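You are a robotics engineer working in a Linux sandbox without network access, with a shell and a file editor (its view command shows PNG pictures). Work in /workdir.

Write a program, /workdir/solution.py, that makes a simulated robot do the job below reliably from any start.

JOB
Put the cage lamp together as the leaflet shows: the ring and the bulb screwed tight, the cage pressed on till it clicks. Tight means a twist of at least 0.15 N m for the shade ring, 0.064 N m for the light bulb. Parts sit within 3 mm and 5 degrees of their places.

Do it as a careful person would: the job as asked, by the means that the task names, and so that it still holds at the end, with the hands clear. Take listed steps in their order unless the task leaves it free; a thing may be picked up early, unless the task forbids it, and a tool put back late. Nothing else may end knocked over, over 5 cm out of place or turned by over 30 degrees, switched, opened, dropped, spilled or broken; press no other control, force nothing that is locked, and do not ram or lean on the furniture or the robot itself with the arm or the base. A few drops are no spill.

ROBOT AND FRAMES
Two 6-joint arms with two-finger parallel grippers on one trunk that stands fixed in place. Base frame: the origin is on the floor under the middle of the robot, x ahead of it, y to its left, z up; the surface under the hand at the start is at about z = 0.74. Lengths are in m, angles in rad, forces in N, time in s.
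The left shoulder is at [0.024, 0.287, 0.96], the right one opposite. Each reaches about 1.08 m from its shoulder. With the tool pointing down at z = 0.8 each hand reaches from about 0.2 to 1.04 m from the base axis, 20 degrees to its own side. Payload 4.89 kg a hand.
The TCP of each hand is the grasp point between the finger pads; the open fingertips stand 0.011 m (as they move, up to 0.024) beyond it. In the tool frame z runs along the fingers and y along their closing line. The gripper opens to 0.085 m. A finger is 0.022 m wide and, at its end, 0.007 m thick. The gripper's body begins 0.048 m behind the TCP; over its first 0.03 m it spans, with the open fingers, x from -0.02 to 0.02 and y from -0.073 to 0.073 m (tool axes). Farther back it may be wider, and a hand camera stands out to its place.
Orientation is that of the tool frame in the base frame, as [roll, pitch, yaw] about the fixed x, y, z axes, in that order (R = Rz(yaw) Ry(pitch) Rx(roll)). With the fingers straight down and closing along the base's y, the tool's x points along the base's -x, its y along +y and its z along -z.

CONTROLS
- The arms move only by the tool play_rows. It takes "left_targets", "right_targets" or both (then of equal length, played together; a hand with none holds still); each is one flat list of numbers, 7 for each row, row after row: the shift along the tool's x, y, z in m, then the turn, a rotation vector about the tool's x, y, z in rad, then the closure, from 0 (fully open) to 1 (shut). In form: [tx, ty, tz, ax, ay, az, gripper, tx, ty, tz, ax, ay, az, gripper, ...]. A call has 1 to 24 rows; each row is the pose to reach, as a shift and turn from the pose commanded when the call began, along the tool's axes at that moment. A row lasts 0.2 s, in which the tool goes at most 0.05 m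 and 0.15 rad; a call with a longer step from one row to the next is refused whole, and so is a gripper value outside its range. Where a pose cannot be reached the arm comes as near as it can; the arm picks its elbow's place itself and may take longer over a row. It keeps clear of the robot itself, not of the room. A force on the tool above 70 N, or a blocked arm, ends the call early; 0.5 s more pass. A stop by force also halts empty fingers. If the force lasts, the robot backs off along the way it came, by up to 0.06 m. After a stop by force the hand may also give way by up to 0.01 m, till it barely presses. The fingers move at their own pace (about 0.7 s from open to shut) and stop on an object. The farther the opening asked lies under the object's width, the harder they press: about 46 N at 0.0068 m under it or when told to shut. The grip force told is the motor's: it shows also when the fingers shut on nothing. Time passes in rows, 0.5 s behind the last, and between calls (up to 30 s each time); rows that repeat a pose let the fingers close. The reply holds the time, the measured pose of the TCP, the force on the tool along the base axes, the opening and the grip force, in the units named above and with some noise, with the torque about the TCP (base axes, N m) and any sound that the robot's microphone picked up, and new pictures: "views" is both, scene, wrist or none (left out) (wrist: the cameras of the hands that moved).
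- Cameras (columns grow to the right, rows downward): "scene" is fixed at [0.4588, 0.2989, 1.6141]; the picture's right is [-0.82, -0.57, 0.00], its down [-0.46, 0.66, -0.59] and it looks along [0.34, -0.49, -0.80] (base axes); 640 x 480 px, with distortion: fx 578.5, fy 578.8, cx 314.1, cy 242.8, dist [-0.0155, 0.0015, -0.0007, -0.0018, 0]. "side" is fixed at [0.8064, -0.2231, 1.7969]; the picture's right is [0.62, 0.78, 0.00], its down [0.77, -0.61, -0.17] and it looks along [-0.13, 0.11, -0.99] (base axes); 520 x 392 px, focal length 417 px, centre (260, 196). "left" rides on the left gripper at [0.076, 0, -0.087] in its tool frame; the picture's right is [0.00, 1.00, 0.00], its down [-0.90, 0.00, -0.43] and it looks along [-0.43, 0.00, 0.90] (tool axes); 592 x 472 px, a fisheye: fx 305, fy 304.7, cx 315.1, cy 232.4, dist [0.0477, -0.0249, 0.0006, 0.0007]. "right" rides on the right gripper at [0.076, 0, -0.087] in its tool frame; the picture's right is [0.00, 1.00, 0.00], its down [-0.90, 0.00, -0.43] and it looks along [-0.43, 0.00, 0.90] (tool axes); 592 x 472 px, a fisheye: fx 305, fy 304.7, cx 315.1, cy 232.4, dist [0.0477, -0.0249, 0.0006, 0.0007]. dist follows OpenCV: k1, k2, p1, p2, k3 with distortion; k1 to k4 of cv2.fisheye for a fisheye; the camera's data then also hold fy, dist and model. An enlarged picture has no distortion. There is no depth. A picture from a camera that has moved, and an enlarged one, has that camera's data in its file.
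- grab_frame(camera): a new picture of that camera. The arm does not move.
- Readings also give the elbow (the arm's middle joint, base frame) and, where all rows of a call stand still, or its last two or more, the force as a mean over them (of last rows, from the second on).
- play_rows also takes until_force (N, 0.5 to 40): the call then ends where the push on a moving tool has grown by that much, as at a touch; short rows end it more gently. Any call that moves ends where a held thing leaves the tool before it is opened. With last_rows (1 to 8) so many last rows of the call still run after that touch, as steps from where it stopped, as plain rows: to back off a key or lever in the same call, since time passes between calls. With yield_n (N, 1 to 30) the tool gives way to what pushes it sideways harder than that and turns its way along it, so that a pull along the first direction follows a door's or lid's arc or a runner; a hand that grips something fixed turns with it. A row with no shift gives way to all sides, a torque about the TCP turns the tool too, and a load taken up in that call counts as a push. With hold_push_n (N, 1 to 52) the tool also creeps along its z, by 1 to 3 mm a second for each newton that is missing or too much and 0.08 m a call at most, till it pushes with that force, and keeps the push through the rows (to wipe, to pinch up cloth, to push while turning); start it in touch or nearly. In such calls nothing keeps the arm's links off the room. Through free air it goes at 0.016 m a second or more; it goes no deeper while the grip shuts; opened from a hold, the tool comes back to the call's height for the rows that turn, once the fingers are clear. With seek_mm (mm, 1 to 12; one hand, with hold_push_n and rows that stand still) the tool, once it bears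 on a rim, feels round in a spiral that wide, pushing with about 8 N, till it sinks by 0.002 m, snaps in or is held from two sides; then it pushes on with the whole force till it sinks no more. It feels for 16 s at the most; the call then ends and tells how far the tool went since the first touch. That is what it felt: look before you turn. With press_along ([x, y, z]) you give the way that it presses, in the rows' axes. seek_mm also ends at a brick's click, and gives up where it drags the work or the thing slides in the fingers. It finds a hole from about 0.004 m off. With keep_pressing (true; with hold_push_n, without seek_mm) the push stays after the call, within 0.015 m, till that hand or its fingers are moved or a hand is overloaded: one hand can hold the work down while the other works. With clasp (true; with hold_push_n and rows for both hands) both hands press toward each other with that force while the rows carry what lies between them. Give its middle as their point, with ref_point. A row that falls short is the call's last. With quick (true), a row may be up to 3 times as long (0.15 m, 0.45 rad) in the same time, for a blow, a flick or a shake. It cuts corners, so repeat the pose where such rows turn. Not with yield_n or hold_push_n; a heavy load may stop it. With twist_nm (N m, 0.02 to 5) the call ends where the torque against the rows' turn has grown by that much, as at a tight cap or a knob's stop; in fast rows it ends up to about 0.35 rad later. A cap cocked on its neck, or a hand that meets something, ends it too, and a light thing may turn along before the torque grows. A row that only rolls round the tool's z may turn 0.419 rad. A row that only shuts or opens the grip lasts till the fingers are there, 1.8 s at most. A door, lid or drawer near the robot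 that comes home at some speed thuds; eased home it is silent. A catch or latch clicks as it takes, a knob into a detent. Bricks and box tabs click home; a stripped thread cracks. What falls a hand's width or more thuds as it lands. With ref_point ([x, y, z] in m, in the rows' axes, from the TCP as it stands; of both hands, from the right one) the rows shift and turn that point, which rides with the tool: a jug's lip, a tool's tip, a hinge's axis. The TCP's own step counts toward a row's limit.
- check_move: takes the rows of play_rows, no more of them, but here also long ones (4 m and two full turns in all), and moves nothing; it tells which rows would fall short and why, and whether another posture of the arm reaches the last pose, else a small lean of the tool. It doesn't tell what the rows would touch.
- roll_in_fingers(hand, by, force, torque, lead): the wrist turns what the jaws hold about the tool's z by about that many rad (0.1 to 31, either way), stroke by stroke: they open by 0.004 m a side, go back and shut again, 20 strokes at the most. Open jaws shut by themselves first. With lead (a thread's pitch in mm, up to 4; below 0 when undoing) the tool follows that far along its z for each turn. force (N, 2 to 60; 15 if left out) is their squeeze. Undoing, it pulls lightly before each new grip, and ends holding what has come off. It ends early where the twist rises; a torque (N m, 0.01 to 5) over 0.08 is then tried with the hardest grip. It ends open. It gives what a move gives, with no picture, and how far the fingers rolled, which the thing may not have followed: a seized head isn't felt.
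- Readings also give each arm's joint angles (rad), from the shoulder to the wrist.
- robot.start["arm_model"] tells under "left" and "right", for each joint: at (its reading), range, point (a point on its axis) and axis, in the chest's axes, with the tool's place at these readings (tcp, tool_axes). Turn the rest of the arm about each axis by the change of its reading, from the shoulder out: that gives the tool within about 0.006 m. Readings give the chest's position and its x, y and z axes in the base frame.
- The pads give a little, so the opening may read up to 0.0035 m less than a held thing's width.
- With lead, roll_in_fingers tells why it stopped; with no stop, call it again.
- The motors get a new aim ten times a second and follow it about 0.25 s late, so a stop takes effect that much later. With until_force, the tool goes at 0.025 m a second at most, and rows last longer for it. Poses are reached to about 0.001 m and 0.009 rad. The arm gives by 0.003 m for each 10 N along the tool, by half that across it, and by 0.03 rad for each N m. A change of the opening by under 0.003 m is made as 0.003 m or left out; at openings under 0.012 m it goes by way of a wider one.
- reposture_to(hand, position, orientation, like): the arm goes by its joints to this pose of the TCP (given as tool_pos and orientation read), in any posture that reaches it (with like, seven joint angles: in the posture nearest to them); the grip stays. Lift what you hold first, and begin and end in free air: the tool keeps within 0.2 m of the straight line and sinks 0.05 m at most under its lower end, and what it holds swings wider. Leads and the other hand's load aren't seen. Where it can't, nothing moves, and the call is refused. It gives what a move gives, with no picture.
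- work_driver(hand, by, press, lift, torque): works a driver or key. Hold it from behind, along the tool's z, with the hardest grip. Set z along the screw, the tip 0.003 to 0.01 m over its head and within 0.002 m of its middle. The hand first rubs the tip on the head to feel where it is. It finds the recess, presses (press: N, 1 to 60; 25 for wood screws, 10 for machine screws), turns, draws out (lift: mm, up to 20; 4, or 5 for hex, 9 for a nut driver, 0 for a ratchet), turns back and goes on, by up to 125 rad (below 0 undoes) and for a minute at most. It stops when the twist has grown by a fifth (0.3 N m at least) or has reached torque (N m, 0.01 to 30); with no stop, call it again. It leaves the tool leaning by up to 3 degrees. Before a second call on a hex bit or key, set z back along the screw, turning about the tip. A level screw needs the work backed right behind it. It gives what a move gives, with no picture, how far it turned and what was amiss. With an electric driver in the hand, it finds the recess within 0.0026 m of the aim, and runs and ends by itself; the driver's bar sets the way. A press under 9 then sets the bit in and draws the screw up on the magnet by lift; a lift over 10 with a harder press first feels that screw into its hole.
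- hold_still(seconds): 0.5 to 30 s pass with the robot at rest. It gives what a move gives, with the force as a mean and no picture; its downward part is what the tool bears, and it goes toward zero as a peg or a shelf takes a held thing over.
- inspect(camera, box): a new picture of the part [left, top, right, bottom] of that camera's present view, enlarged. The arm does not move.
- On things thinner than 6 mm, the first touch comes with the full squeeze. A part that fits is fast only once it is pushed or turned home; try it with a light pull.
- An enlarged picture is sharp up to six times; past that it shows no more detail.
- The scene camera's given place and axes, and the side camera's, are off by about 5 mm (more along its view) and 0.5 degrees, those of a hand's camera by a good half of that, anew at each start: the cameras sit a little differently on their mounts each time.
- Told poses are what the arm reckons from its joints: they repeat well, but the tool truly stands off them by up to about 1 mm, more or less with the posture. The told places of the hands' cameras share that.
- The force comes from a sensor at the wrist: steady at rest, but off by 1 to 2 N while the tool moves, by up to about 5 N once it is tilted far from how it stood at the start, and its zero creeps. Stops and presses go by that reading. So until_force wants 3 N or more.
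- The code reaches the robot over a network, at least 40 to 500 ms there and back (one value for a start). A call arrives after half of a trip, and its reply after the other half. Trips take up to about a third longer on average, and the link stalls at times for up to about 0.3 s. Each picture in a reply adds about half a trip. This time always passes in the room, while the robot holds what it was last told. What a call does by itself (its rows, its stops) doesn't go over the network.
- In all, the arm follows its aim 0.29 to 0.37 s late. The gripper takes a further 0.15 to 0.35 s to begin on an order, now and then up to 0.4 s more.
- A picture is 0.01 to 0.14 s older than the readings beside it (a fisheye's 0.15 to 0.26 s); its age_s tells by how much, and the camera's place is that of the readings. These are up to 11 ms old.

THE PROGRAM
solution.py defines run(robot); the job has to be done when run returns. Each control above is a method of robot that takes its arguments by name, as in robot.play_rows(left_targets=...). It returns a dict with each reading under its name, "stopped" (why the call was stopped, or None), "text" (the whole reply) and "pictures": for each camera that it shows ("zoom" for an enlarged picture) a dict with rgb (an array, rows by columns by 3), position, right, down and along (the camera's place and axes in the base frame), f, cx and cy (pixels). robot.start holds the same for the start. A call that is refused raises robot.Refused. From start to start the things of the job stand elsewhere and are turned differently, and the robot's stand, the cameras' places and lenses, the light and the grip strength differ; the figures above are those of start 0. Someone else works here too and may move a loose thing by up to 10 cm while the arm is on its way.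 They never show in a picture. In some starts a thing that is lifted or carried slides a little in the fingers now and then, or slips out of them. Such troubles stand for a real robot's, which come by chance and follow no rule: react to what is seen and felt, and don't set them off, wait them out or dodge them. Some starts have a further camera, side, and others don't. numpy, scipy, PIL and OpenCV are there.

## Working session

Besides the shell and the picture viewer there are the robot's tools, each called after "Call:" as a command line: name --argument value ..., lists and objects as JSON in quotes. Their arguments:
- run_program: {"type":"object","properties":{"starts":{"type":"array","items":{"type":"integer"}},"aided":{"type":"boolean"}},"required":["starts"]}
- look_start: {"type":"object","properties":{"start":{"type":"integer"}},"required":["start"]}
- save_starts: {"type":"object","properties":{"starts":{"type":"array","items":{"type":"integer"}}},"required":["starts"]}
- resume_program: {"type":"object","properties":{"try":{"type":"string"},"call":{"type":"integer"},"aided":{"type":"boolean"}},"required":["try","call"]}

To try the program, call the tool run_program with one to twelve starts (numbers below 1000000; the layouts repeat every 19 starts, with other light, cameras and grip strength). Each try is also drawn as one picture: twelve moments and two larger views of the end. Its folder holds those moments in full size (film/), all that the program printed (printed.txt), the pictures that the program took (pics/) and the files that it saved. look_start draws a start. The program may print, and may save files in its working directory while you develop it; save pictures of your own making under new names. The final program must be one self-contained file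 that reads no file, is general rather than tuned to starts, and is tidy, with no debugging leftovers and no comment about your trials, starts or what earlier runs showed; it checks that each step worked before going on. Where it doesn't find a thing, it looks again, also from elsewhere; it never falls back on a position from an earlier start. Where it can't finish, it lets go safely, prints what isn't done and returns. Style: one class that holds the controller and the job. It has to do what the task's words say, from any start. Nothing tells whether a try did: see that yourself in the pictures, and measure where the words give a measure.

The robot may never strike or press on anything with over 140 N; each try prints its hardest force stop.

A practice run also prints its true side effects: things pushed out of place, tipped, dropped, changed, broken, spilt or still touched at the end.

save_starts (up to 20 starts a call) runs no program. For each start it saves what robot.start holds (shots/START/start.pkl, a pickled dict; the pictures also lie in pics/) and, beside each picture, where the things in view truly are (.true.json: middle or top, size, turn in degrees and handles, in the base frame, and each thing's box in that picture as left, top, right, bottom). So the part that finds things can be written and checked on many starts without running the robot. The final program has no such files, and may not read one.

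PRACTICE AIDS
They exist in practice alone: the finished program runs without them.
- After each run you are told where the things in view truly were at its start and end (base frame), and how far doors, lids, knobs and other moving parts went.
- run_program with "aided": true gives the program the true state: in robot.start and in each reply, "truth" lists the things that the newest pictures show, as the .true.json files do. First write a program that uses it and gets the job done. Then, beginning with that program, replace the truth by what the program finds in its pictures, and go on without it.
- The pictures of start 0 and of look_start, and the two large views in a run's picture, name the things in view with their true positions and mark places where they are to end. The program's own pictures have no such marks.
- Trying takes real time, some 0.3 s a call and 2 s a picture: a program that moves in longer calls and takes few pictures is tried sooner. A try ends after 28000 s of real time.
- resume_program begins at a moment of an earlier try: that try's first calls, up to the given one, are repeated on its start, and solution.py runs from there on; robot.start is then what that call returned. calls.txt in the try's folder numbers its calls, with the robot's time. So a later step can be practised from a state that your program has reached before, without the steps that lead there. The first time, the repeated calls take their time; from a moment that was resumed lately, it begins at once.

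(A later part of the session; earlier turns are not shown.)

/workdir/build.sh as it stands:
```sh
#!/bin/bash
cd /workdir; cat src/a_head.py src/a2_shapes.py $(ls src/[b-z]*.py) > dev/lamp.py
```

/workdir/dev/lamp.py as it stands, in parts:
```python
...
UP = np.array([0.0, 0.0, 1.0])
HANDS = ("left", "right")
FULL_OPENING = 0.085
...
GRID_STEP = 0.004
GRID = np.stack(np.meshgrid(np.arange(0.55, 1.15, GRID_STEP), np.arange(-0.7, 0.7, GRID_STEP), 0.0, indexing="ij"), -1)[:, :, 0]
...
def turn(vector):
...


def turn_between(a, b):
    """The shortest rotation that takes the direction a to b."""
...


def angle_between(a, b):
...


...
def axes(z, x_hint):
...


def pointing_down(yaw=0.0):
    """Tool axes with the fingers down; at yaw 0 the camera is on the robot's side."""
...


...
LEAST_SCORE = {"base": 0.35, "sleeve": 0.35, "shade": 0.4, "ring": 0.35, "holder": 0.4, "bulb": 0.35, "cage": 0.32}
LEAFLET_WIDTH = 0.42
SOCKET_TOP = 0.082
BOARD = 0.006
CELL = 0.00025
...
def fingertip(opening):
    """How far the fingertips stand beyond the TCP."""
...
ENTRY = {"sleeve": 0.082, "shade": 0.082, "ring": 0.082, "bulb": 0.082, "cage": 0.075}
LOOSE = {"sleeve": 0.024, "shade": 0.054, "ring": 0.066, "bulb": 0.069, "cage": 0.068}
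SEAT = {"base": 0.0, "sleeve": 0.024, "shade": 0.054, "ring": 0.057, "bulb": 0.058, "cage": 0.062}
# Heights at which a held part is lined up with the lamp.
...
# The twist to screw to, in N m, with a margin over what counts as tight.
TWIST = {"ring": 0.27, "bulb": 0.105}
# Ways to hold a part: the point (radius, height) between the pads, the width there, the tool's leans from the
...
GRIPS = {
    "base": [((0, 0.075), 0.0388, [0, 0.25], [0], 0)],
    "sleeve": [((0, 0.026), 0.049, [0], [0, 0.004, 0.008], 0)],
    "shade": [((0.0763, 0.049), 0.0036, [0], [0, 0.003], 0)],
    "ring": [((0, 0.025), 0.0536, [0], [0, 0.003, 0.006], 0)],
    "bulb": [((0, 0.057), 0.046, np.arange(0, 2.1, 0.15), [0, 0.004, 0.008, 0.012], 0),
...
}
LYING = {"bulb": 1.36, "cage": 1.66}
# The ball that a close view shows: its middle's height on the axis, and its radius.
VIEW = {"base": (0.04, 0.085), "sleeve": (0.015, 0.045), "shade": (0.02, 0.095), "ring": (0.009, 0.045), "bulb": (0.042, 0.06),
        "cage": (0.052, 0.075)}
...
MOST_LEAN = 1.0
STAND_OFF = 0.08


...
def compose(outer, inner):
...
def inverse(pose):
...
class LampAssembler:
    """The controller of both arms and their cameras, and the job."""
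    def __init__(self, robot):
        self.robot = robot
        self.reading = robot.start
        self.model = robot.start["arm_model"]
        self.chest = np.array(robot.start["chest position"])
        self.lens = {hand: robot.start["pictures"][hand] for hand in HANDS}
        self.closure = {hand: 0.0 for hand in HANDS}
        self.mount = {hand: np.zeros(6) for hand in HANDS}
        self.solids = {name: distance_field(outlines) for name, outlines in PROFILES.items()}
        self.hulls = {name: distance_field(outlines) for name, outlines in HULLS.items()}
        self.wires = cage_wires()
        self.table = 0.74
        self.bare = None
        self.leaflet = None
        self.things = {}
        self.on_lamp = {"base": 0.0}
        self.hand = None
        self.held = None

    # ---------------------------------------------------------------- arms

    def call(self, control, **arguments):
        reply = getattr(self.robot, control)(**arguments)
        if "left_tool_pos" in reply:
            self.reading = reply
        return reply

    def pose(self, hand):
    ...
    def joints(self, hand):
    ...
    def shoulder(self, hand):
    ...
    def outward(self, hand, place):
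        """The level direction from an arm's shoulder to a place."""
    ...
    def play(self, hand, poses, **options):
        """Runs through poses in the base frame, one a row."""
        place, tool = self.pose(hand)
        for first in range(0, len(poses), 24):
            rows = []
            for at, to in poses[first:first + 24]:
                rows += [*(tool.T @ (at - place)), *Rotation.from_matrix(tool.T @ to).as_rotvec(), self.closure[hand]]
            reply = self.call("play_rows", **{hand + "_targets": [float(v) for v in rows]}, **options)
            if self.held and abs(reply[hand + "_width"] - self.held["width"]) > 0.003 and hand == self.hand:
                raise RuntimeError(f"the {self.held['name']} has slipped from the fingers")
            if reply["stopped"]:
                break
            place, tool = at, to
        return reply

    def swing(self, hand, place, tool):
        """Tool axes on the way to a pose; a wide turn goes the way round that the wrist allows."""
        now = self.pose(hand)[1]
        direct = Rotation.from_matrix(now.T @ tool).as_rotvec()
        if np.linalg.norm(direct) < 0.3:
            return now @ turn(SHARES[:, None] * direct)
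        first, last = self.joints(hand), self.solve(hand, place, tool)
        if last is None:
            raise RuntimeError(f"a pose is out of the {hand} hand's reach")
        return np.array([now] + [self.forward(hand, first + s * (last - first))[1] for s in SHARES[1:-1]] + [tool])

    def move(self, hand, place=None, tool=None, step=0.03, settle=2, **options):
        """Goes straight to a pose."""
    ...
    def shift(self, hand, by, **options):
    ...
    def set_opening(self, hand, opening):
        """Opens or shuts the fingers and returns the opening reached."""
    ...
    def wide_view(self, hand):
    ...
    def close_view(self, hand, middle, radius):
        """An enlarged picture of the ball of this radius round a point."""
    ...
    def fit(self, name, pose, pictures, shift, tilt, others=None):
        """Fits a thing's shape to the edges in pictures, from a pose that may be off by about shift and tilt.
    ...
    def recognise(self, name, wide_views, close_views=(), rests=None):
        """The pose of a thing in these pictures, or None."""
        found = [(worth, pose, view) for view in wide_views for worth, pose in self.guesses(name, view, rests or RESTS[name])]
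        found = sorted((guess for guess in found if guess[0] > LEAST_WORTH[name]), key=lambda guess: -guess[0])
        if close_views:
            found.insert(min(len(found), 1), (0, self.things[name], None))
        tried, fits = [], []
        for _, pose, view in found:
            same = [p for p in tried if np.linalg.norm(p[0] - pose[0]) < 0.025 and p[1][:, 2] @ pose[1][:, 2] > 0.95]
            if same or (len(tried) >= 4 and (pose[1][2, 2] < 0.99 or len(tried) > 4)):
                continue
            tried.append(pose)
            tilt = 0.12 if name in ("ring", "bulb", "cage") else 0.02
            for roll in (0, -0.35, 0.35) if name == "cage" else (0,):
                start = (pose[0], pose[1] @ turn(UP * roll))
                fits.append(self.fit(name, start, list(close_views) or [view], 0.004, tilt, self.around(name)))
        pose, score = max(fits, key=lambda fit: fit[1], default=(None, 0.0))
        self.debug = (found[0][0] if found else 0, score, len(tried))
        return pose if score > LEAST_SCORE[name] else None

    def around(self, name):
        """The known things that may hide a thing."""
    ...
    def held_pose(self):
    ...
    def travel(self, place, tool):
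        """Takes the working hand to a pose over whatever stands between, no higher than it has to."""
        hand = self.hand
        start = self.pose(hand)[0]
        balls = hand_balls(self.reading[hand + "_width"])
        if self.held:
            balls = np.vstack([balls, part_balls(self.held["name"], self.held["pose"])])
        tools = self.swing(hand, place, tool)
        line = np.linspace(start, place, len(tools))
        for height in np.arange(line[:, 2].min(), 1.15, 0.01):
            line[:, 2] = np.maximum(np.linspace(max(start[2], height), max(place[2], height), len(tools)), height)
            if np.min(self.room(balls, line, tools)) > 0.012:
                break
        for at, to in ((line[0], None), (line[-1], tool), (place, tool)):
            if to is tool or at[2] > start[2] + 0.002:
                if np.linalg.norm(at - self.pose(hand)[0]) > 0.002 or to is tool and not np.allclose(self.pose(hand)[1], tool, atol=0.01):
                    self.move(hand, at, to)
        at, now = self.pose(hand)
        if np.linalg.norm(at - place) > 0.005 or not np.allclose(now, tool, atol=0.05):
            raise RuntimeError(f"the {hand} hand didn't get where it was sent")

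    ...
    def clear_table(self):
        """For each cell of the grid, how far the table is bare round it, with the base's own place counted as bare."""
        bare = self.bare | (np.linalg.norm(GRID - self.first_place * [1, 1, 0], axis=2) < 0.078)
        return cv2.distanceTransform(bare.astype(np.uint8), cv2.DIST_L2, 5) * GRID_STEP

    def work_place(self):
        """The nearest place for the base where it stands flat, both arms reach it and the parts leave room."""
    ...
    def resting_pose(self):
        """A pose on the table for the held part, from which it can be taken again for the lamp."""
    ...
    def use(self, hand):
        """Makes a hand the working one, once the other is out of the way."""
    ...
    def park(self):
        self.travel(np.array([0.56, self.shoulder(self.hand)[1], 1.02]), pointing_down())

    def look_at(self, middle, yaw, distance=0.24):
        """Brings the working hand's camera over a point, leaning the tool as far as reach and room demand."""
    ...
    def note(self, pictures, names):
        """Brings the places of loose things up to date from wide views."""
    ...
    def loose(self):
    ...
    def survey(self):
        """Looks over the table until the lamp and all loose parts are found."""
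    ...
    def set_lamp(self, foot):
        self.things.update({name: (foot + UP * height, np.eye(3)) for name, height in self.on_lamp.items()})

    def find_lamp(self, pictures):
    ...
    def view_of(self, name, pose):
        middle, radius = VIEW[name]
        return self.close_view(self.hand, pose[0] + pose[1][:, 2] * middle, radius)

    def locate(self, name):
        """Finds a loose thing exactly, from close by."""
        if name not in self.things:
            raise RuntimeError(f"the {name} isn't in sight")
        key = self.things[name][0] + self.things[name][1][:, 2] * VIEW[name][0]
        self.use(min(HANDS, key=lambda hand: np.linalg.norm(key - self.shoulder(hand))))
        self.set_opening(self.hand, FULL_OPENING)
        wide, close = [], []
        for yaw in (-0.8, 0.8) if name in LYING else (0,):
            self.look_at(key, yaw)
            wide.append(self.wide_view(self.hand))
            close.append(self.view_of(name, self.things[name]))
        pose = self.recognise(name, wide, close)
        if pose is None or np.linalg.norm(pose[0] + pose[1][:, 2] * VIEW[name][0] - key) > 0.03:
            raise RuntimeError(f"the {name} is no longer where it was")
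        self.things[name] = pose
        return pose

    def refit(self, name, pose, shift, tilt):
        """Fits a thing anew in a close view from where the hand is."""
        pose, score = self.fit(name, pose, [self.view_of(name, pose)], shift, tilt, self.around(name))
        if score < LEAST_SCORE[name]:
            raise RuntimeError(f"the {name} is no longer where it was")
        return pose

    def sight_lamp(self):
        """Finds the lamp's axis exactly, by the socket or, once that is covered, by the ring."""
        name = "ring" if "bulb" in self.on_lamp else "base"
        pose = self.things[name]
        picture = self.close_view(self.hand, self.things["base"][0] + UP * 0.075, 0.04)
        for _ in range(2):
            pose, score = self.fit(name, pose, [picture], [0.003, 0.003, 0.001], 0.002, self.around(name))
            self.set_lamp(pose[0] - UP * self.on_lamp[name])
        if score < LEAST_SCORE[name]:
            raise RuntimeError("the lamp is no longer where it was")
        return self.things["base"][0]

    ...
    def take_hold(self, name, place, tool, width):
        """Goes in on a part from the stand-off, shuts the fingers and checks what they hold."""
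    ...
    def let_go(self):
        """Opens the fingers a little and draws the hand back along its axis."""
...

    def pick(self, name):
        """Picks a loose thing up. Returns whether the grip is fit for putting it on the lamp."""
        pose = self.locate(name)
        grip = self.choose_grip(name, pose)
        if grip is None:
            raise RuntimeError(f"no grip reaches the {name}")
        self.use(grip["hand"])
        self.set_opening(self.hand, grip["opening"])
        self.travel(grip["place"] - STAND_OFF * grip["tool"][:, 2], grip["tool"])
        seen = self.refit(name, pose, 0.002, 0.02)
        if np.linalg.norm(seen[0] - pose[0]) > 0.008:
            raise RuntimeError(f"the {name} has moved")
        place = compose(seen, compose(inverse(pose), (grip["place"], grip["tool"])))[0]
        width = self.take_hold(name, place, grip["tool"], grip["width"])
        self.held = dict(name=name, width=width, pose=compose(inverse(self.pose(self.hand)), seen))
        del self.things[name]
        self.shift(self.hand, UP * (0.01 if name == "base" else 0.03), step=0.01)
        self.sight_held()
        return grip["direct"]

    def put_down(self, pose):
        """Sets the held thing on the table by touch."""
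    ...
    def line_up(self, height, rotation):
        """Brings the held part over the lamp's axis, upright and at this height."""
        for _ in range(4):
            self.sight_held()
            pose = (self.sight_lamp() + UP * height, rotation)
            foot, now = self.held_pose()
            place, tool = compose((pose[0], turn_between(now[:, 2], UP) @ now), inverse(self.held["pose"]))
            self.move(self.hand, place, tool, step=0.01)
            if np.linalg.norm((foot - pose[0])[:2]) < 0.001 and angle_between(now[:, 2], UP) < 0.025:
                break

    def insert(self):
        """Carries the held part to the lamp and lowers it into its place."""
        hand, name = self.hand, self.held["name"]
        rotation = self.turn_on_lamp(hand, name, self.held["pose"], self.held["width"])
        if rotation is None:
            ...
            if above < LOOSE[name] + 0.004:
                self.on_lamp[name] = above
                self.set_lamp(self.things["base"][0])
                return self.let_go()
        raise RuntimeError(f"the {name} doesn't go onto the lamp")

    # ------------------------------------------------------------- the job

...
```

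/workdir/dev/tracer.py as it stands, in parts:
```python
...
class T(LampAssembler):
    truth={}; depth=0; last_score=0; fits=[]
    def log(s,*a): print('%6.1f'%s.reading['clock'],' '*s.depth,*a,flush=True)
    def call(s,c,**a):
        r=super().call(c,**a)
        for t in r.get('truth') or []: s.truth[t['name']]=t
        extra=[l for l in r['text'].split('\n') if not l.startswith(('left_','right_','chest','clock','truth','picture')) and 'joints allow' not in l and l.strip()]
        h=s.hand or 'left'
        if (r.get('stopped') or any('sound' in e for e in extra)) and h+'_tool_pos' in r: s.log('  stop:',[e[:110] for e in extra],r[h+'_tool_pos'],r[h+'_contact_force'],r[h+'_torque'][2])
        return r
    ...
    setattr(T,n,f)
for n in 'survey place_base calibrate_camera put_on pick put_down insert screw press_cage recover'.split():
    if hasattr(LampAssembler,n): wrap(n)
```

```bash
cd /workdir && python - <<'EOF'
import re
def sub(f,a,b,n=1):
    s=open(f).read(); assert s.count(a)>=1,(f,a); s=s.replace(a,b) if n==0 else s.replace(a,b,n); open(f,'w').write(s)
f='src/a2_shapes.py'
sub(f,'"bulb": 0.069, "cage": 0.068}','"bulb": 0.069, "cage": 0.0585}')
sub(f,'"bulb": 0.058, "cage": 0.062}','"bulb": 0.058, "cage": 0.057}')
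sub(f,'TWIST = {"ring": 0.27, "bulb": 0.105}','TWIST = {"ring": 0.32, "bulb": 0.17}')
sub(f,'SOCKET_TOP = 0.082','SOCKET_TOP = 0.082\nCAGE_TOP = 0.109')
f='src/b_motion.py'
sub(f,'''        self.held = None

''','''        self.held = None
        self.clicked = False

''')
sub(f,'''            self.reading = reply
''','''            self.reading = reply
        self.clicked |= any(sound in str(reply.get("heard")) for sound in ("snap", "click"))
''')
sub(f,'''            if self.held and abs(reply[hand + "_width"] - self.held["width"]) > 0.003 and hand == self.hand:
                raise RuntimeError(f"the {self.held['name']} has slipped from the fingers")
''','''            if self.held and reply[hand + "_width"] < self.held["width"] - 0.002:
                self.check_hold()
''')
sub(f,'''    def swing(self''','''    def check_hold(self):
        """Lets the fingers settle, and tells a part that has shifted in them from one that is gone."""
        self.held["width"] = self.call("hold_still", seconds=1.0)[self.hand + "_width"]
        if self.held["width"] < 0.0012:
            name, self.held = self.held["name"], None
            raise RuntimeError(f"the {name} has slipped from the fingers")

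    def swing(self''')
f='src/e_plan.py'
s=open(f).read()
a=s.index('        for at, to in ((line[0], None)'); b=s.index('        at, now = self.pose(hand)\n        if np.linalg.norm(at - place)')
s=s[:a]+'''        legs = [(line[0], tools[0])] * int(line[0, 2] > start[2] + 0.002) + [(line[-1], tool)] * int(line[-1, 2] > place[2] + 0.002)
        for at, to in legs + [(place, tool)]:
            if self.move(hand, at, to)["stopped"]:
                break
'''+s[b:]
s=s.replace('''        """For each cell of the grid, how far the table is bare round it, with the base's own place counted as bare."""
        bare = self.bare | (np.linalg.norm(GRID - self.first_place * [1, 1, 0], axis=2) < 0.078)
        return cv2.distanceTransform(bare.astype(np.uint8), cv2.DIST_L2, 5) * GRID_STEP
''','''        """For each cell of the grid, how far the table is bare round it, with the base's own place counted as bare."""
        self.bare |= np.linalg.norm((GRID - self.things["base"][0])[..., :2], axis=2) < 0.078
        return cv2.distanceTransform(self.bare.astype(np.uint8), cv2.DIST_L2, 5) * GRID_STEP
''')
open(f,'w').write(s)

f='src/f_look.py'
sub(f,'''        self.things.update({name: (foot + UP * height, np.eye(3)) for name, height in self.on_lamp.items()})
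''','''        for name, height in self.on_lamp.items():
            rotation = self.things[name][1] if name in self.things else np.eye(3)
            self.things[name] = (foot + UP * height, upright(rotation))
''')
s=open(f).read()
a=s.index('    def locate(self'); b=s.index('    def sight_lamp(self')
s=s[:a]+'''    def locate(self, name):
        """Finds a loose thing exactly, from close by, and notes anew where the others round it lie."""
        for _ in range(3):
            if name not in self.things:
                break
            key = middle_of(name, self.things[name])
            self.use(min(HANDS, key=lambda hand: np.linalg.norm(key - self.shoulder(hand))))
            self.set_opening(self.hand, FULL_OPENING)
            wide, close = [], []
            for yaw in (-0.8, 0.8) if name in LYING else (0,):
                self.look_at(key, yaw)
                wide.append(self.wide_view(self.hand))
                close.append(self.view_of(name, self.things[name]))
            pose = self.recognise(name, wide, close)
            if pose is not None and np.linalg.norm(middle_of(name, pose) - key) < 0.02:
                self.things[name] = pose
                self.note(wide[-1:], [other for other in self.loose() if other not in (name, "holder")])
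                return pose
            self.things.pop(name)
            self.note(wide, [name])
        raise RuntimeError(f"the {name} isn't in sight")

    def refit(self, name, pose, shift, tilt):
        """Fits a thing anew in a close view from where the hand is, with a wider search if it fits badly."""
        views, others = [self.view_of(name, pose)], self.around(name)
        best, score = self.fit(name, pose, views, shift, tilt, others)
        for roll in ROLLS.get(name, (0,)):
            if score < LEAST_SCORE[name] + 0.15:
                other, worth = self.fit(name, (pose[0], pose[1] @ turn(UP * roll)), views, 0.006, 0.15, others)
                if worth > score + 0.04:
                    best, score = other, worth
        if score < LEAST_SCORE[name]:
            raise RuntimeError(f"the {name} is no longer where it was")
        return best

'''+s[b:]
s=s.replace('''        middle, radius = VIEW[name]
        return self.close_view(self.hand, pose[0] + pose[1][:, 2] * middle, radius)''','''        return self.close_view(self.hand, middle_of(name, pose), VIEW[name][1])''')
open(f,'w').write(s)
sub('src/d_find.py','for roll in (0, -0.35, 0.35) if name == "cage" else (0,):','for roll in ROLLS.get(name, (0,)):')
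sub('src/a2_shapes.py','LYING = {','ROLLS = {"cage": (0, -0.35, 0.35)}\nLYING = {')
open('src/a2_shapes.py','a').write('''

def upright(rotation):
    return turn_between(rotation[:, 2], UP) @ rotation


def middle_of(name, pose):
    return pose[0] + pose[1][:, 2] * VIEW[name][0]
''')

f='src/g_job.py'
s=open(f).read()
s=s.replace('''        self.held = dict(name=name, width=width, pose=compose(inverse(self.pose(self.hand)), seen))''','''        self.held = dict(name=name, width=width, pose=compose(inverse(self.pose(self.hand)), seen), origin=seen)''')
s=s.replace('turn_between(now[:, 2], UP) @ now','upright(now)')
s=s.replace('''                self.on_lamp[name] = above
                self.set_lamp(self.things["base"][0])
                return self.let_go()
''','''                self.things[name], self.on_lamp[name] = self.held_pose(), above
                self.set_lamp(self.things["base"][0])
                return self.let_go()
''')
a=s.index('    # ------------------------------------------------------------- the job')
s=s[:a]+'''    def check_seat(self, name):
        """Looks whether a part sits straight on the lamp; if it doesn't, it counts as loose again."""
        foot = self.things["base"][0]
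        self.on_lamp.pop(name, None)
        pose = self.things[name] = self.refit(name, self.things[name], [0.001, 0.001, 0.003], 0.03)
        off = pose[0] - foot
        if np.linalg.norm(off[:2]) > 0.004 or off[2] > LOOSE[name] + 0.004 or angle_between(pose[1][:, 2], UP) > 0.09:
            raise RuntimeError(f"the {name} sits askew")
        self.on_lamp[name] = off[2] if name in TWIST else LOOSE[name]
        self.set_lamp(foot)

    def over_lamp(self, height, opening):
        """Brings the hand upright over the lamp, and finds the lamp's axis."""
        self.use(self.hand or "right")
        foot = self.things["base"][0]
        self.set_opening(self.hand, opening)
        self.travel(foot + UP * (height + 0.05), axes(-UP, -self.outward(self.hand, foot)))
        return self.sight_lamp()

    def twist(self):
        return self.reading[self.hand + "_torque"][2]

    def stroke(self, name):
        """Turns a gripped part down its thread as far as the wrist goes. Returns whether it came tight."""
        hand, zero = self.hand, self.zero
        while self.joints(hand)[6] < 2.4:
            if self.roll(hand, 2.5 - self.joints(hand)[6], 0.1, hold_push_n=8, twist_nm=0.06)["stopped"]:
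                for _ in range(20):
                    self.roll(hand, 0.02, 0.02, hold_push_n=12)
                    if self.twist() - zero > TWIST[name]:
                        return True
                    if self.twist() - zero < 0.03:
                        break
        return False

    # ------------------------------------------------------------- the job

    def place_base(self):
        """Stands the base where both hands can work on it."""
        foot = self.locate("base")[0]
        if np.linalg.norm((self.work_place() - foot)[:2]) > 0.015:
            spot = self.work_place()
            self.pick("base", self.things["base"])
            self.put_down((spot, upright(self.held_pose()[1])))
            self.set_lamp(np.r_[self.things["base"][0][:2], self.table])

    def put_on(self, name):
        """Puts a loose part on the lamp, turning it round on the table first if it lies the wrong way."""
        if name in self.on_lamp:
            return
        if not self.pick(name, self.locate(name)):
            self.put_down(self.resting_pose())
            if not self.pick(name, self.locate(name)):
                raise RuntimeError(f"the {name} still lies the wrong way round")
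        self.insert()
        self.check_seat(name)

    def screw(self, name):
        """Screws a part down, stroke by stroke, until it is tight."""
        self.put_on(name)
        (_, height), width = GRIPS[name][0][:2]
        height += 0.002
        foot = self.over_lamp(self.on_lamp[name] + height, width + 0.014)
        self.check_seat(name)
        hand = self.hand
        for _ in range(9):
            self.roll(hand, -2.8 - self.joints(hand)[6], 0.4)
            place, tool = foot + UP * (self.on_lamp[name] + height), axes(-UP, self.pose(hand)[1][:, 0])
            self.move(hand, np.r_[place[:2], self.pose(hand)[0][2]], tool)
            self.zero = self.twist()
            self.take_hold(name, place, tool, width)
            self.move(hand, settle=4, hold_push_n=8)
            start = self.pose(hand)[0][2]
            tight = self.stroke(name)
            self.on_lamp[name] += self.pose(hand)[0][2] - start
            self.set_lamp(foot)
            if tight:
                break
            self.set_opening(hand, width + 0.012)
        self.let_go()
        self.check_seat(name)
        if not tight or self.on_lamp[name] > SEAT[name] + 0.003:
            raise RuntimeError(f"the {name} doesn't screw home")

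    def press_cage(self):
        """Presses on the cage's knob with the shut fingertips, harder and harder, until it clicks."""
        self.put_on("cage")
        foot = self.over_lamp(LOOSE["cage"] + CAGE_TOP, FULL_OPENING)
        self.check_seat("cage")
        hand = self.hand
        place = foot + UP * (LOOSE["cage"] + CAGE_TOP + fingertip(0.0))
        self.set_opening(hand, 0.0)
        self.move(hand, place + UP * 0.012)
        if not self.move(hand, place - UP * 0.008, step=0.002, until_force=4)["stopped"]:
            raise RuntimeError("the fingers didn't find the cage's knob")
        for force in (15, 25, 35, 45, 52):
            self.move(hand, settle=8, hold_push_n=force)
            if self.clicked:
                break
        self.shift(hand, UP * STAND_OFF, step=0.02)
        if not self.clicked:
            raise RuntimeError("the cage doesn't click")

    def free_hand(self):
        """Puts back what the working hand holds, and draws it clear."""
        if self.held:
            self.shift(self.hand, UP * (0.0 if self.held["name"] == "base" else 0.03), step=0.01)
            self.put_down(self.held["origin"])
        elif self.hand:
            self.let_go()

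    def attempt(self, step, *arguments):
        """Does a step; after a mishap it frees the hand, looks the table over and tries again."""
        for tried in range(TRIES):
            try:
                if tried:
                    self.free_hand()
                if tried or not self.things:
                    self.survey()
                step(*arguments)
                return True
            except (RuntimeError, self.robot.Refused) as trouble:
                print(f"Trouble: {trouble}.")
        return False

    def assemble(self):
        steps = [("standing the base within reach", self.place_base),
                 ("setting up the right camera", self.calibrate_camera, "right"),
                 ("setting up the left camera", self.calibrate_camera, "left"),
                 ("putting on the sleeve", self.put_on, "sleeve"),
                 ("putting on the shade", self.put_on, "shade"),
                 ("screwing on the ring", self.screw, "ring"),
                 ("screwing in the bulb", self.screw, "bulb"),
                 ("pressing on the cage", self.press_cage)]
        while steps and self.attempt(*steps[0][1:]):
            steps.pop(0)
        for leave in ([self.free_hand] if steps else []) + [self.park]:
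            try:
                leave()
            except (RuntimeError, self.robot.Refused) as trouble:
                print(f"Trouble: {trouble}.")
        print("Not done: " + ", ".join(step[0] for step in steps) + "." if steps else "The lamp is put together.")


def run(robot):
    LampAssembler(robot).assemble()
'''
s=s.replace('''    def pick(self, name):
        """Picks a loose thing up. Returns whether the grip is fit for putting it on the lamp."""
        pose = self.locate(name)
''','''    def pick(self, name, pose):
        """Picks a loose thing up. Returns whether the grip is fit for putting it on the lamp."""
''')
open(f,'w').write(s)
sub('src/a2_shapes.py','STAND_OFF = 0.08','STAND_OFF = 0.08\nTRIES = 5')
sub('src/f_look.py','''        self.travel(np.array([0.56, self.shoulder(self.hand)[1], 1.02]), pointing_down())''','''        if self.hand:
            self.travel(np.array([0.56, self.shoulder(self.hand)[1], 1.02]), pointing_down())''')

f='dev/tracer.py'
sub(f,'''    def log(s,*a): print('%6.1f'%s.reading['clock'],' '*s.depth,*a,flush=True)''','''    def log(s,*a):
        with open('trace.txt','a') as f: print('%6.1f'%s.reading['clock'],'#%d'%s.calls,' '*s.depth,*a,file=f)
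    calls=0''')
sub(f,"        r=super().call(c,**a)\n","        r=super().call(c,**a); s.calls+=1\n")
sub(f,"any('sound' in e for e in extra)","any('heard' in e for e in extra)")
sub(f,"r[h+'_torque'][2])","r[h+'_torque'][2],r[h+'_width'],r.get('heard'))")
sub(f,"insert screw press_cage recover'","insert screw press_cage free_hand check_hold check_seat locate'")
EOF
./build.sh; cat > solution.py <<'EOF'
import sys
sys.path.insert(0,'/workdir/dev')
from tracer import *
def run(robot):
    T(robot).assemble()
EOF
python -c "
import sys; sys.path.insert(0,'dev'); import tracer"; python -m pyflakes dev/lamp.py 2>/dev/null; nproc; free -g
```

```text
2
               total        used        free      shared  buff/cache   available
Mem:               3           0           3           0           0           3
Swap:              0           0           0
```

Call:
run_program --starts '[1,3,4,5,6,7,8,9,10,11,12,13]' --aided true

```text
start 1: the program ran to its end; ended at 715 s after 366 calls; force stops 0; side effects: none; picture: runs/017_start1/film.png
truly, at the start (base frame, m): lamp base middle [0.78, -0.041, 0.781], turned 42.0 degrees; brass sleeve middle [0.709, 0.251, 0.761], turned -86.0 degrees; enamel shade middle [0.837, 0.274, 0.764], turned -178.0 degrees; shade ring middle [0.727, -0.309, 0.755], turned -55.0 degrees; light bulb middle [0.799, -0.288, 0.786], turned 6.0 degrees; wire cage middle [0.883, -0.257, 0.776], turned -79.0 degrees; shade board middle [0.799, 0.257, 0.743], turned -86.0 degrees; bulb board middle [0.799, -0.288, 0.752], turned -84.0 degrees
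truly, at the end (base frame, m): lamp base middle [0.75, -0.03, 0.781], turned 44.0 degrees; brass sleeve middle [0.749, -0.031, 0.779], turned -70.0 degrees; enamel shade middle [0.75, -0.03, 0.812], turned 82.0 degrees; shade ring middle [0.75, -0.03, 0.806], turned -60.0 degrees; light bulb middle [0.75, -0.03, 0.838], turned -24.0 degrees; wire cage middle [0.75, -0.03, 0.852], turned 151.0 degrees; bulb board middle [0.799, -0.288, 0.752], turned -84.0 degrees; shade board middle [0.799, 0.257, 0.743], turned -86.0 degrees
Trouble: the lamp is no longer where it was.
The lamp is put together.

start 3: the program ran to its end; ended at 777 s after 397 calls; force stops 0; side effects: none; picture: runs/017_start3/film.png
truly, at the start (base frame, m): lamp base middle [0.847, 0.067, 0.781], turned -43.0 degrees; brass sleeve middle [0.782, 0.338, 0.761], turned 29.0 degrees; enamel shade middle [0.923, 0.321, 0.764], turned -175.0 degrees; shade ring middle [0.716, -0.238, 0.753], turned -134.0 degrees; light bulb middle [0.83, -0.17, 0.786], turned 0.0 degrees; wire cage middle [0.925, -0.207, 0.776], turned 54.0 degrees; bulb board middle [0.83, -0.17, 0.752], turned -90.0 degrees; shade board middle [0.861, 0.359, 0.743], turned -98.0 degrees
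truly, at the end (base frame, m): lamp base middle [0.758, 0.014, 0.781], turned -44.0 degrees; brass sleeve middle [0.757, 0.014, 0.779], turned 28.0 degrees; enamel shade middle [0.757, 0.014, 0.812], turned 82.0 degrees; shade ring middle [0.758, 0.014, 0.806], turned -128.0 degrees; light bulb middle [0.758, 0.014, 0.838], turned 15.0 degrees; wire cage middle [0.758, 0.014, 0.852], turned 120.0 degrees; shade board middle [0.861, 0.359, 0.743], turned -98.0 degrees
The lamp is put together.

start 4: the program ran to its end; ended at 735 s after 375 calls; force stops 0; side effects: none; picture: runs/017_start4/film.png
truly, at the start (base frame, m): lamp base middle [0.777, -0.03, 0.781], turned -17.0 degrees; brass sleeve middle [0.697, 0.274, 0.761], turned -101.0 degrees; enamel shade middle [0.83, 0.25, 0.764], turned -101.0 degrees; shade ring middle [0.668, -0.328, 0.755], turned 97.0 degrees; light bulb middle [0.7, -0.241, 0.766], turned 80.0 degrees; wire cage middle [0.901, -0.328, 0.774], turned 161.0 degrees; bulb board middle [0.78, -0.27, 0.752], turned -90.0 degrees; shade board middle [0.786, 0.258, 0.743], turned -101.0 degrees
truly, at the end (base frame, m): lamp base middle [0.756, -0.021, 0.781], turned -17.0 degrees; brass sleeve middle [0.755, -0.021, 0.779], turned -102.0 degrees; enamel shade middle [0.756, -0.021, 0.812], turned 153.0 degrees; shade ring middle [0.756, -0.021, 0.806], turned 162.0 degrees; light bulb middle [0.756, -0.021, 0.838], turned -150.0 degrees; wire cage middle [0.756, -0.021, 0.852], turned 120.0 degrees; bulb board middle [0.78, -0.27, 0.752], turned -90.0 degrees; shade board middle [0.786, 0.258, 0.743], turned -101.0 degrees
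Trouble: the ring isn't in sight.
The lamp is put together.

start 5: the program ran to its end; ended at 1371 s after 585 calls; force stops 0; side effects: none; picture: runs/017_start5/film.png
truly, at the start (base frame, m): lamp base middle [0.868, 0.038, 0.781], turned 33.0 degrees; brass sleeve middle [0.772, 0.305, 0.761], turned -6.0 degrees; enamel shade middle [0.901, 0.286, 0.764], turned -175.0 degrees; shade ring middle [0.704, -0.254, 0.755], turned -121.0 degrees; light bulb middle [0.845, -0.253, 0.765], turned 135.0 degrees; wire cage middle [0.982, -0.187, 0.774], turned 127.0 degrees; bulb board middle [0.83, -0.22, 0.752], turned -90.0 degrees; shade board middle [0.814, 0.298, 0.743], turned -88.0 degrees
truly, at the end (base frame, m): lamp base middle [0.765, 0.001, 0.781], turned 32.0 degrees; brass sleeve middle [0.765, 0.002, 0.779], turned -8.0 degrees; enamel shade middle [0.764, 0.001, 0.812], turned 81.0 degrees; shade ring middle [0.765, 0.001, 0.806], turned -129.0 degrees; light bulb middle [0.765, 0.001, 0.838], turned -151.0 degrees; wire cage middle [0.83, -0.381, 0.772], turned -142.0 degrees; shade board middle [0.814, 0.298, 0.743], turned -88.0 degrees; bulb board middle [0.83, -0.22, 0.752], turned -90.0 degrees
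Trouble: the cage still lies the wrong way round.
Trouble: the cage still lies the wrong way round.
Trouble: the cage still lies the wrong way round.
Trouble: the cage still lies the wrong way round.
Trouble: the cage still lies the wrong way round.
Not done: pressing on the cage.

start 6: the program ran to its end; ended at 1122 s after 561 calls; force stops 0; side effects: none; picture: runs/017_start6/film.png
truly, at the start (base frame, m): lamp base middle [0.869, -0.153, 0.781], turned 148.0 degrees; brass sleeve middle [0.744, 0.117, 0.761], turned -83.0 degrees; enamel shade middle [0.9, 0.123, 0.764], turned 66.0 degrees; shade ring middle [0.778, -0.427, 0.754], turned 143.0 degrees; light bulb middle [0.875, -0.4, 0.766], turned 60.0 degrees; wire cage middle [0.978, -0.401, 0.778], turned 165.0 degrees; shade board middle [0.833, 0.128, 0.743], turned -83.0 degrees; bulb board middle [0.845, -0.366, 0.752], turned -92.0 degrees
truly, at the end (base frame, m): lamp base middle [0.723, -0.064, 0.781], turned 153.0 degrees; brass sleeve middle [0.722, -0.064, 0.779], turned -81.0 degrees; enamel shade middle [0.724, -0.064, 0.812], turned 131.0 degrees; shade ring middle [0.723, -0.064, 0.806], turned 152.0 degrees; light bulb middle [0.723, -0.064, 0.838], turned -145.0 degrees; wire cage middle [0.804, -0.234, 0.77], turned 50.0 degrees; bulb board middle [0.847, -0.368, 0.752], turned -92.0 degrees
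Trouble: the cage still lies the wrong way round.
Trouble: the cage still lies the wrong way round.
Trouble: the cage still lies the wrong way round.
Trouble: the cage still lies the wrong way round.
Trouble: the cage still lies the wrong way round.
Not done: pressing on the cage.

start 7: the program ran to its end; ended at 900 s after 453 calls; force stops 0; side effects: none; picture: runs/017_start7/film.png
truly, at the start (base frame, m): lamp base middle [0.844, 0.092, 0.781], turned 69.0 degrees; brass sleeve middle [0.748, 0.34, 0.761], turned -88.0 degrees; enamel shade middle [0.883, 0.345, 0.764], turned -88.0 degrees; shade ring middle [0.835, -0.236, 0.753], turned 2.0 degrees; light bulb middle [0.693, -0.197, 0.763], turned -166.0 degrees; wire cage middle [0.956, -0.16, 0.776], turned -174.0 degrees; shade board middle [0.838, 0.344, 0.743], turned -88.0 degrees
truly, at the end (base frame, m): lamp base middle [0.747, 0.026, 0.781], turned 69.0 degrees; brass sleeve middle [0.747, 0.025, 0.779], turned -88.0 degrees; enamel shade middle [0.747, 0.026, 0.812], turned 167.0 degrees; shade ring middle [0.747, 0.026, 0.806], turned 10.0 degrees; light bulb middle [0.747, 0.026, 0.838], turned -149.0 degrees; wire cage middle [0.956, -0.16, 0.776], turned -174.0 degrees; shade board middle [0.838, 0.344, 0.743], turned -88.0 degrees
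Trouble: the fingers didn't find the shade.
Trouble: the fingers met something on their way to the cage.
Trouble: the fingers met something on their way to the cage.
Trouble: the fingers met something on their way to the cage.
Trouble: the fingers met something on their way to the cage.
Trouble: the fingers met something on their way to the cage.
Not done: pressing on the cage.

start 8: the program ran to its end; ended at 790 s after 382 calls; force stops 0; side effects: none; picture: runs/017_start8/film.png
truly, at the start (base frame, m): lamp base middle [0.809, -0.097, 0.781], turned -67.0 degrees; brass sleeve middle [0.705, 0.186, 0.761], turned -83.0 degrees; enamel shade middle [0.851, 0.179, 0.764], turned -177.0 degrees; shade ring middle [0.654, -0.385, 0.754], turned -153.0 degrees; light bulb middle [0.8, -0.341, 0.786], turned 10.0 degrees; wire cage middle [0.902, -0.317, 0.776], turned -25.0 degrees; shade board middle [0.794, 0.197, 0.743], turned -83.0 degrees; bulb board middle [0.8, -0.341, 0.752], turned -80.0 degrees
truly, at the end (base frame, m): lamp base middle [0.732, -0.052, 0.781], turned -67.0 degrees; brass sleeve middle [0.732, -0.052, 0.779], turned -85.0 degrees; enamel shade middle [0.732, -0.052, 0.812], turned 76.0 degrees; shade ring middle [0.732, -0.052, 0.806], turned -164.0 degrees; light bulb middle [0.732, -0.052, 0.838], turned -5.0 degrees; wire cage middle [0.732, -0.052, 0.852], turned 120.0 degrees; bulb board middle [0.8, -0.341, 0.752], turned -80.0 degrees; shade board middle [0.794, 0.196, 0.743], turned -83.0 degrees
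Trouble: the fingers met something on their way to the sleeve.
The lamp is put together.

start 9: the program ran to its end; ended at 777 s after 402 calls; force stops 0; side effects: none; picture: runs/017_start9/film.png
truly, at the start (base frame, m): lamp base middle [0.862, 0.079, 0.781], turned 30.0 degrees; brass sleeve middle [0.735, 0.3, 0.761], turned -90.0 degrees; enamel shade middle [0.893, 0.297, 0.764], turned 126.0 degrees; shade ring middle [0.727, -0.268, 0.755], turned -61.0 degrees; light bulb middle [0.845, -0.348, 0.76], turned -79.0 degrees; wire cage middle [0.936, -0.175, 0.776], turned -154.0 degrees; bulb board middle [0.83, -0.22, 0.752], turned -90.0 degrees
truly, at the end (base frame, m): lamp base middle [0.76, 0.019, 0.781], turned 29.0 degrees; brass sleeve middle [0.76, 0.019, 0.779], turned -91.0 degrees; enamel shade middle [0.761, 0.02, 0.812], turned 17.0 degrees; shade ring middle [0.76, 0.019, 0.806], turned -70.0 degrees; light bulb middle [0.76, 0.019, 0.838], turned -33.0 degrees; wire cage middle [0.76, 0.019, 0.852], turned 120.0 degrees; shade board middle [0.825, 0.3, 0.743], turned -90.0 degrees; bulb board middle [0.83, -0.22, 0.752], turned -90.0 degrees
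The lamp is put together.

start 10: the program ran to its end; ended at 704 s after 342 calls; force stops 0; side effects: none; picture: runs/017_start10/film.png
truly, at the start (base frame, m): lamp base middle [0.777, 0.061, 0.781], turned 78.0 degrees; brass sleeve middle [0.691, 0.278, 0.761], turned -63.0 degrees; enamel shade middle [0.818, 0.269, 0.764], turned -101.0 degrees; shade ring middle [0.667, -0.269, 0.755], turned -64.0 degrees; light bulb middle [0.853, -0.28, 0.761], turned 4.0 degrees; wire cage middle [0.896, -0.179, 0.776], turned -145.0 degrees; shade board middle [0.774, 0.278, 0.743], turned -101.0 degrees; bulb board middle [0.78, -0.22, 0.752], turned -90.0 degrees
truly, at the end (base frame, m): lamp base middle [0.738, 0.043, 0.781], turned 78.0 degrees; brass sleeve middle [0.738, 0.043, 0.779], turned -64.0 degrees; enamel shade middle [0.738, 0.043, 0.812], turned 152.0 degrees; shade ring middle [0.738, 0.043, 0.806], turned -71.0 degrees; light bulb middle [0.738, 0.043, 0.838], turned -164.0 degrees; wire cage middle [0.738, 0.043, 0.852], turned 120.0 degrees; shade board middle [0.774, 0.278, 0.743], turned -101.0 degrees; bulb board middle [0.78, -0.22, 0.752], turned -90.0 degrees
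The lamp is put together.

start 11: the program ran to its end; ended at 670 s after 348 calls; force stops 0; side effects: none; picture: runs/017_start11/film.png
truly, at the start (base frame, m): lamp base middle [0.791, -0.039, 0.781], turned -147.0 degrees; brass sleeve middle [0.705, 0.24, 0.761], turned -82.0 degrees; enamel shade middle [0.839, 0.23, 0.764], turned -70.0 degrees; shade ring middle [0.7, -0.258, 0.755], turned -54.0 degrees; light bulb middle [0.797, -0.258, 0.786], turned -26.0 degrees; wire cage middle [0.858, -0.331, 0.776], turned -103.0 degrees; shade board middle [0.794, 0.253, 0.743], turned -82.0 degrees; bulb board middle [0.797, -0.258, 0.752], turned -116.0 degrees
truly, at the end (base frame, m): lamp base middle [0.754, -0.017, 0.781], turned -148.0 degrees; brass sleeve middle [0.754, -0.017, 0.779], turned -83.0 degrees; enamel shade middle [0.755, -0.017, 0.812], turned 178.0 degrees; shade ring middle [0.754, -0.017, 0.806], turned -66.0 degrees; light bulb middle [0.754, -0.017, 0.838], turned 4.0 degrees; wire cage middle [0.754, -0.017, 0.852], turned 150.0 degrees; bulb board middle [0.797, -0.258, 0.752], turned -116.0 degrees; shade board middle [0.794, 0.253, 0.743], turned -82.0 degrees
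The lamp is put together.

start 12: the program ran to its end; ended at 697 s after 362 calls; force stops 0; side effects: none; picture: runs/017_start12/film.png
truly, at the start (base frame, m): lamp base middle [0.876, 0.088, 0.781], turned 111.0 degrees; brass sleeve middle [0.738, 0.363, 0.761], turned -92.0 degrees; enamel shade middle [0.902, 0.326, 0.764], turned 70.0 degrees; shade ring middle [0.747, -0.143, 0.755], turned 77.0 degrees; light bulb middle [0.838, -0.23, 0.762], turned 162.0 degrees; wire cage middle [0.933, -0.156, 0.8], turned 6.0 degrees; shade board middle [0.828, 0.359, 0.743], turned -92.0 degrees; bulb board middle [0.834, -0.166, 0.752], turned -84.0 degrees
truly, at the end (base frame, m): lamp base middle [0.733, 0.038, 0.781], turned 113.0 degrees; brass sleeve middle [0.732, 0.037, 0.779], turned -91.0 degrees; enamel shade middle [0.733, 0.038, 0.812], turned -31.0 degrees; shade ring middle [0.733, 0.038, 0.806], turned 70.0 degrees; light bulb middle [0.733, 0.038, 0.838], turned -151.0 degrees; wire cage middle [0.733, 0.038, 0.852], turned -30.0 degrees; shade board middle [0.828, 0.359, 0.743], turned -92.0 degrees
The lamp is put together.

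start 13: the program ran to its end; ended at 725 s after 378 calls; force stops 0; side effects: none; picture: runs/017_start13/film.png
truly, at the start (base frame, m): lamp base middle [0.811, -0.032, 0.781], turned -129.0 degrees; brass sleeve middle [0.693, 0.203, 0.761], turned -81.0 degrees; enamel shade middle [0.832, 0.205, 0.764], turned -10.0 degrees; shade ring middle [0.738, -0.303, 0.755], turned 78.0 degrees; light bulb middle [0.806, -0.388, 0.763], turned -43.0 degrees; wire cage middle [0.881, -0.391, 0.773], turned -1.0 degrees; bulb board middle [0.804, -0.328, 0.752], turned -87.0 degrees; shade board middle [0.782, 0.216, 0.743], turned -81.0 degrees
truly, at the end (base frame, m): lamp base middle [0.763, -0.006, 0.781], turned -132.0 degrees; brass sleeve middle [0.762, -0.006, 0.779], turned -84.0 degrees; enamel shade middle [0.762, -0.006, 0.812], turned -120.0 degrees; shade ring middle [0.763, -0.006, 0.806], turned 68.0 degrees; light bulb middle [0.763, -0.006, 0.838], turned -133.0 degrees; wire cage middle [0.763, -0.006, 0.852], turned 115.0 degrees; bulb board middle [0.804, -0.328, 0.752], turned -87.0 degrees; shade board middle [0.782, 0.216, 0.743], turned -81.0 degrees
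The lamp is put together.
```

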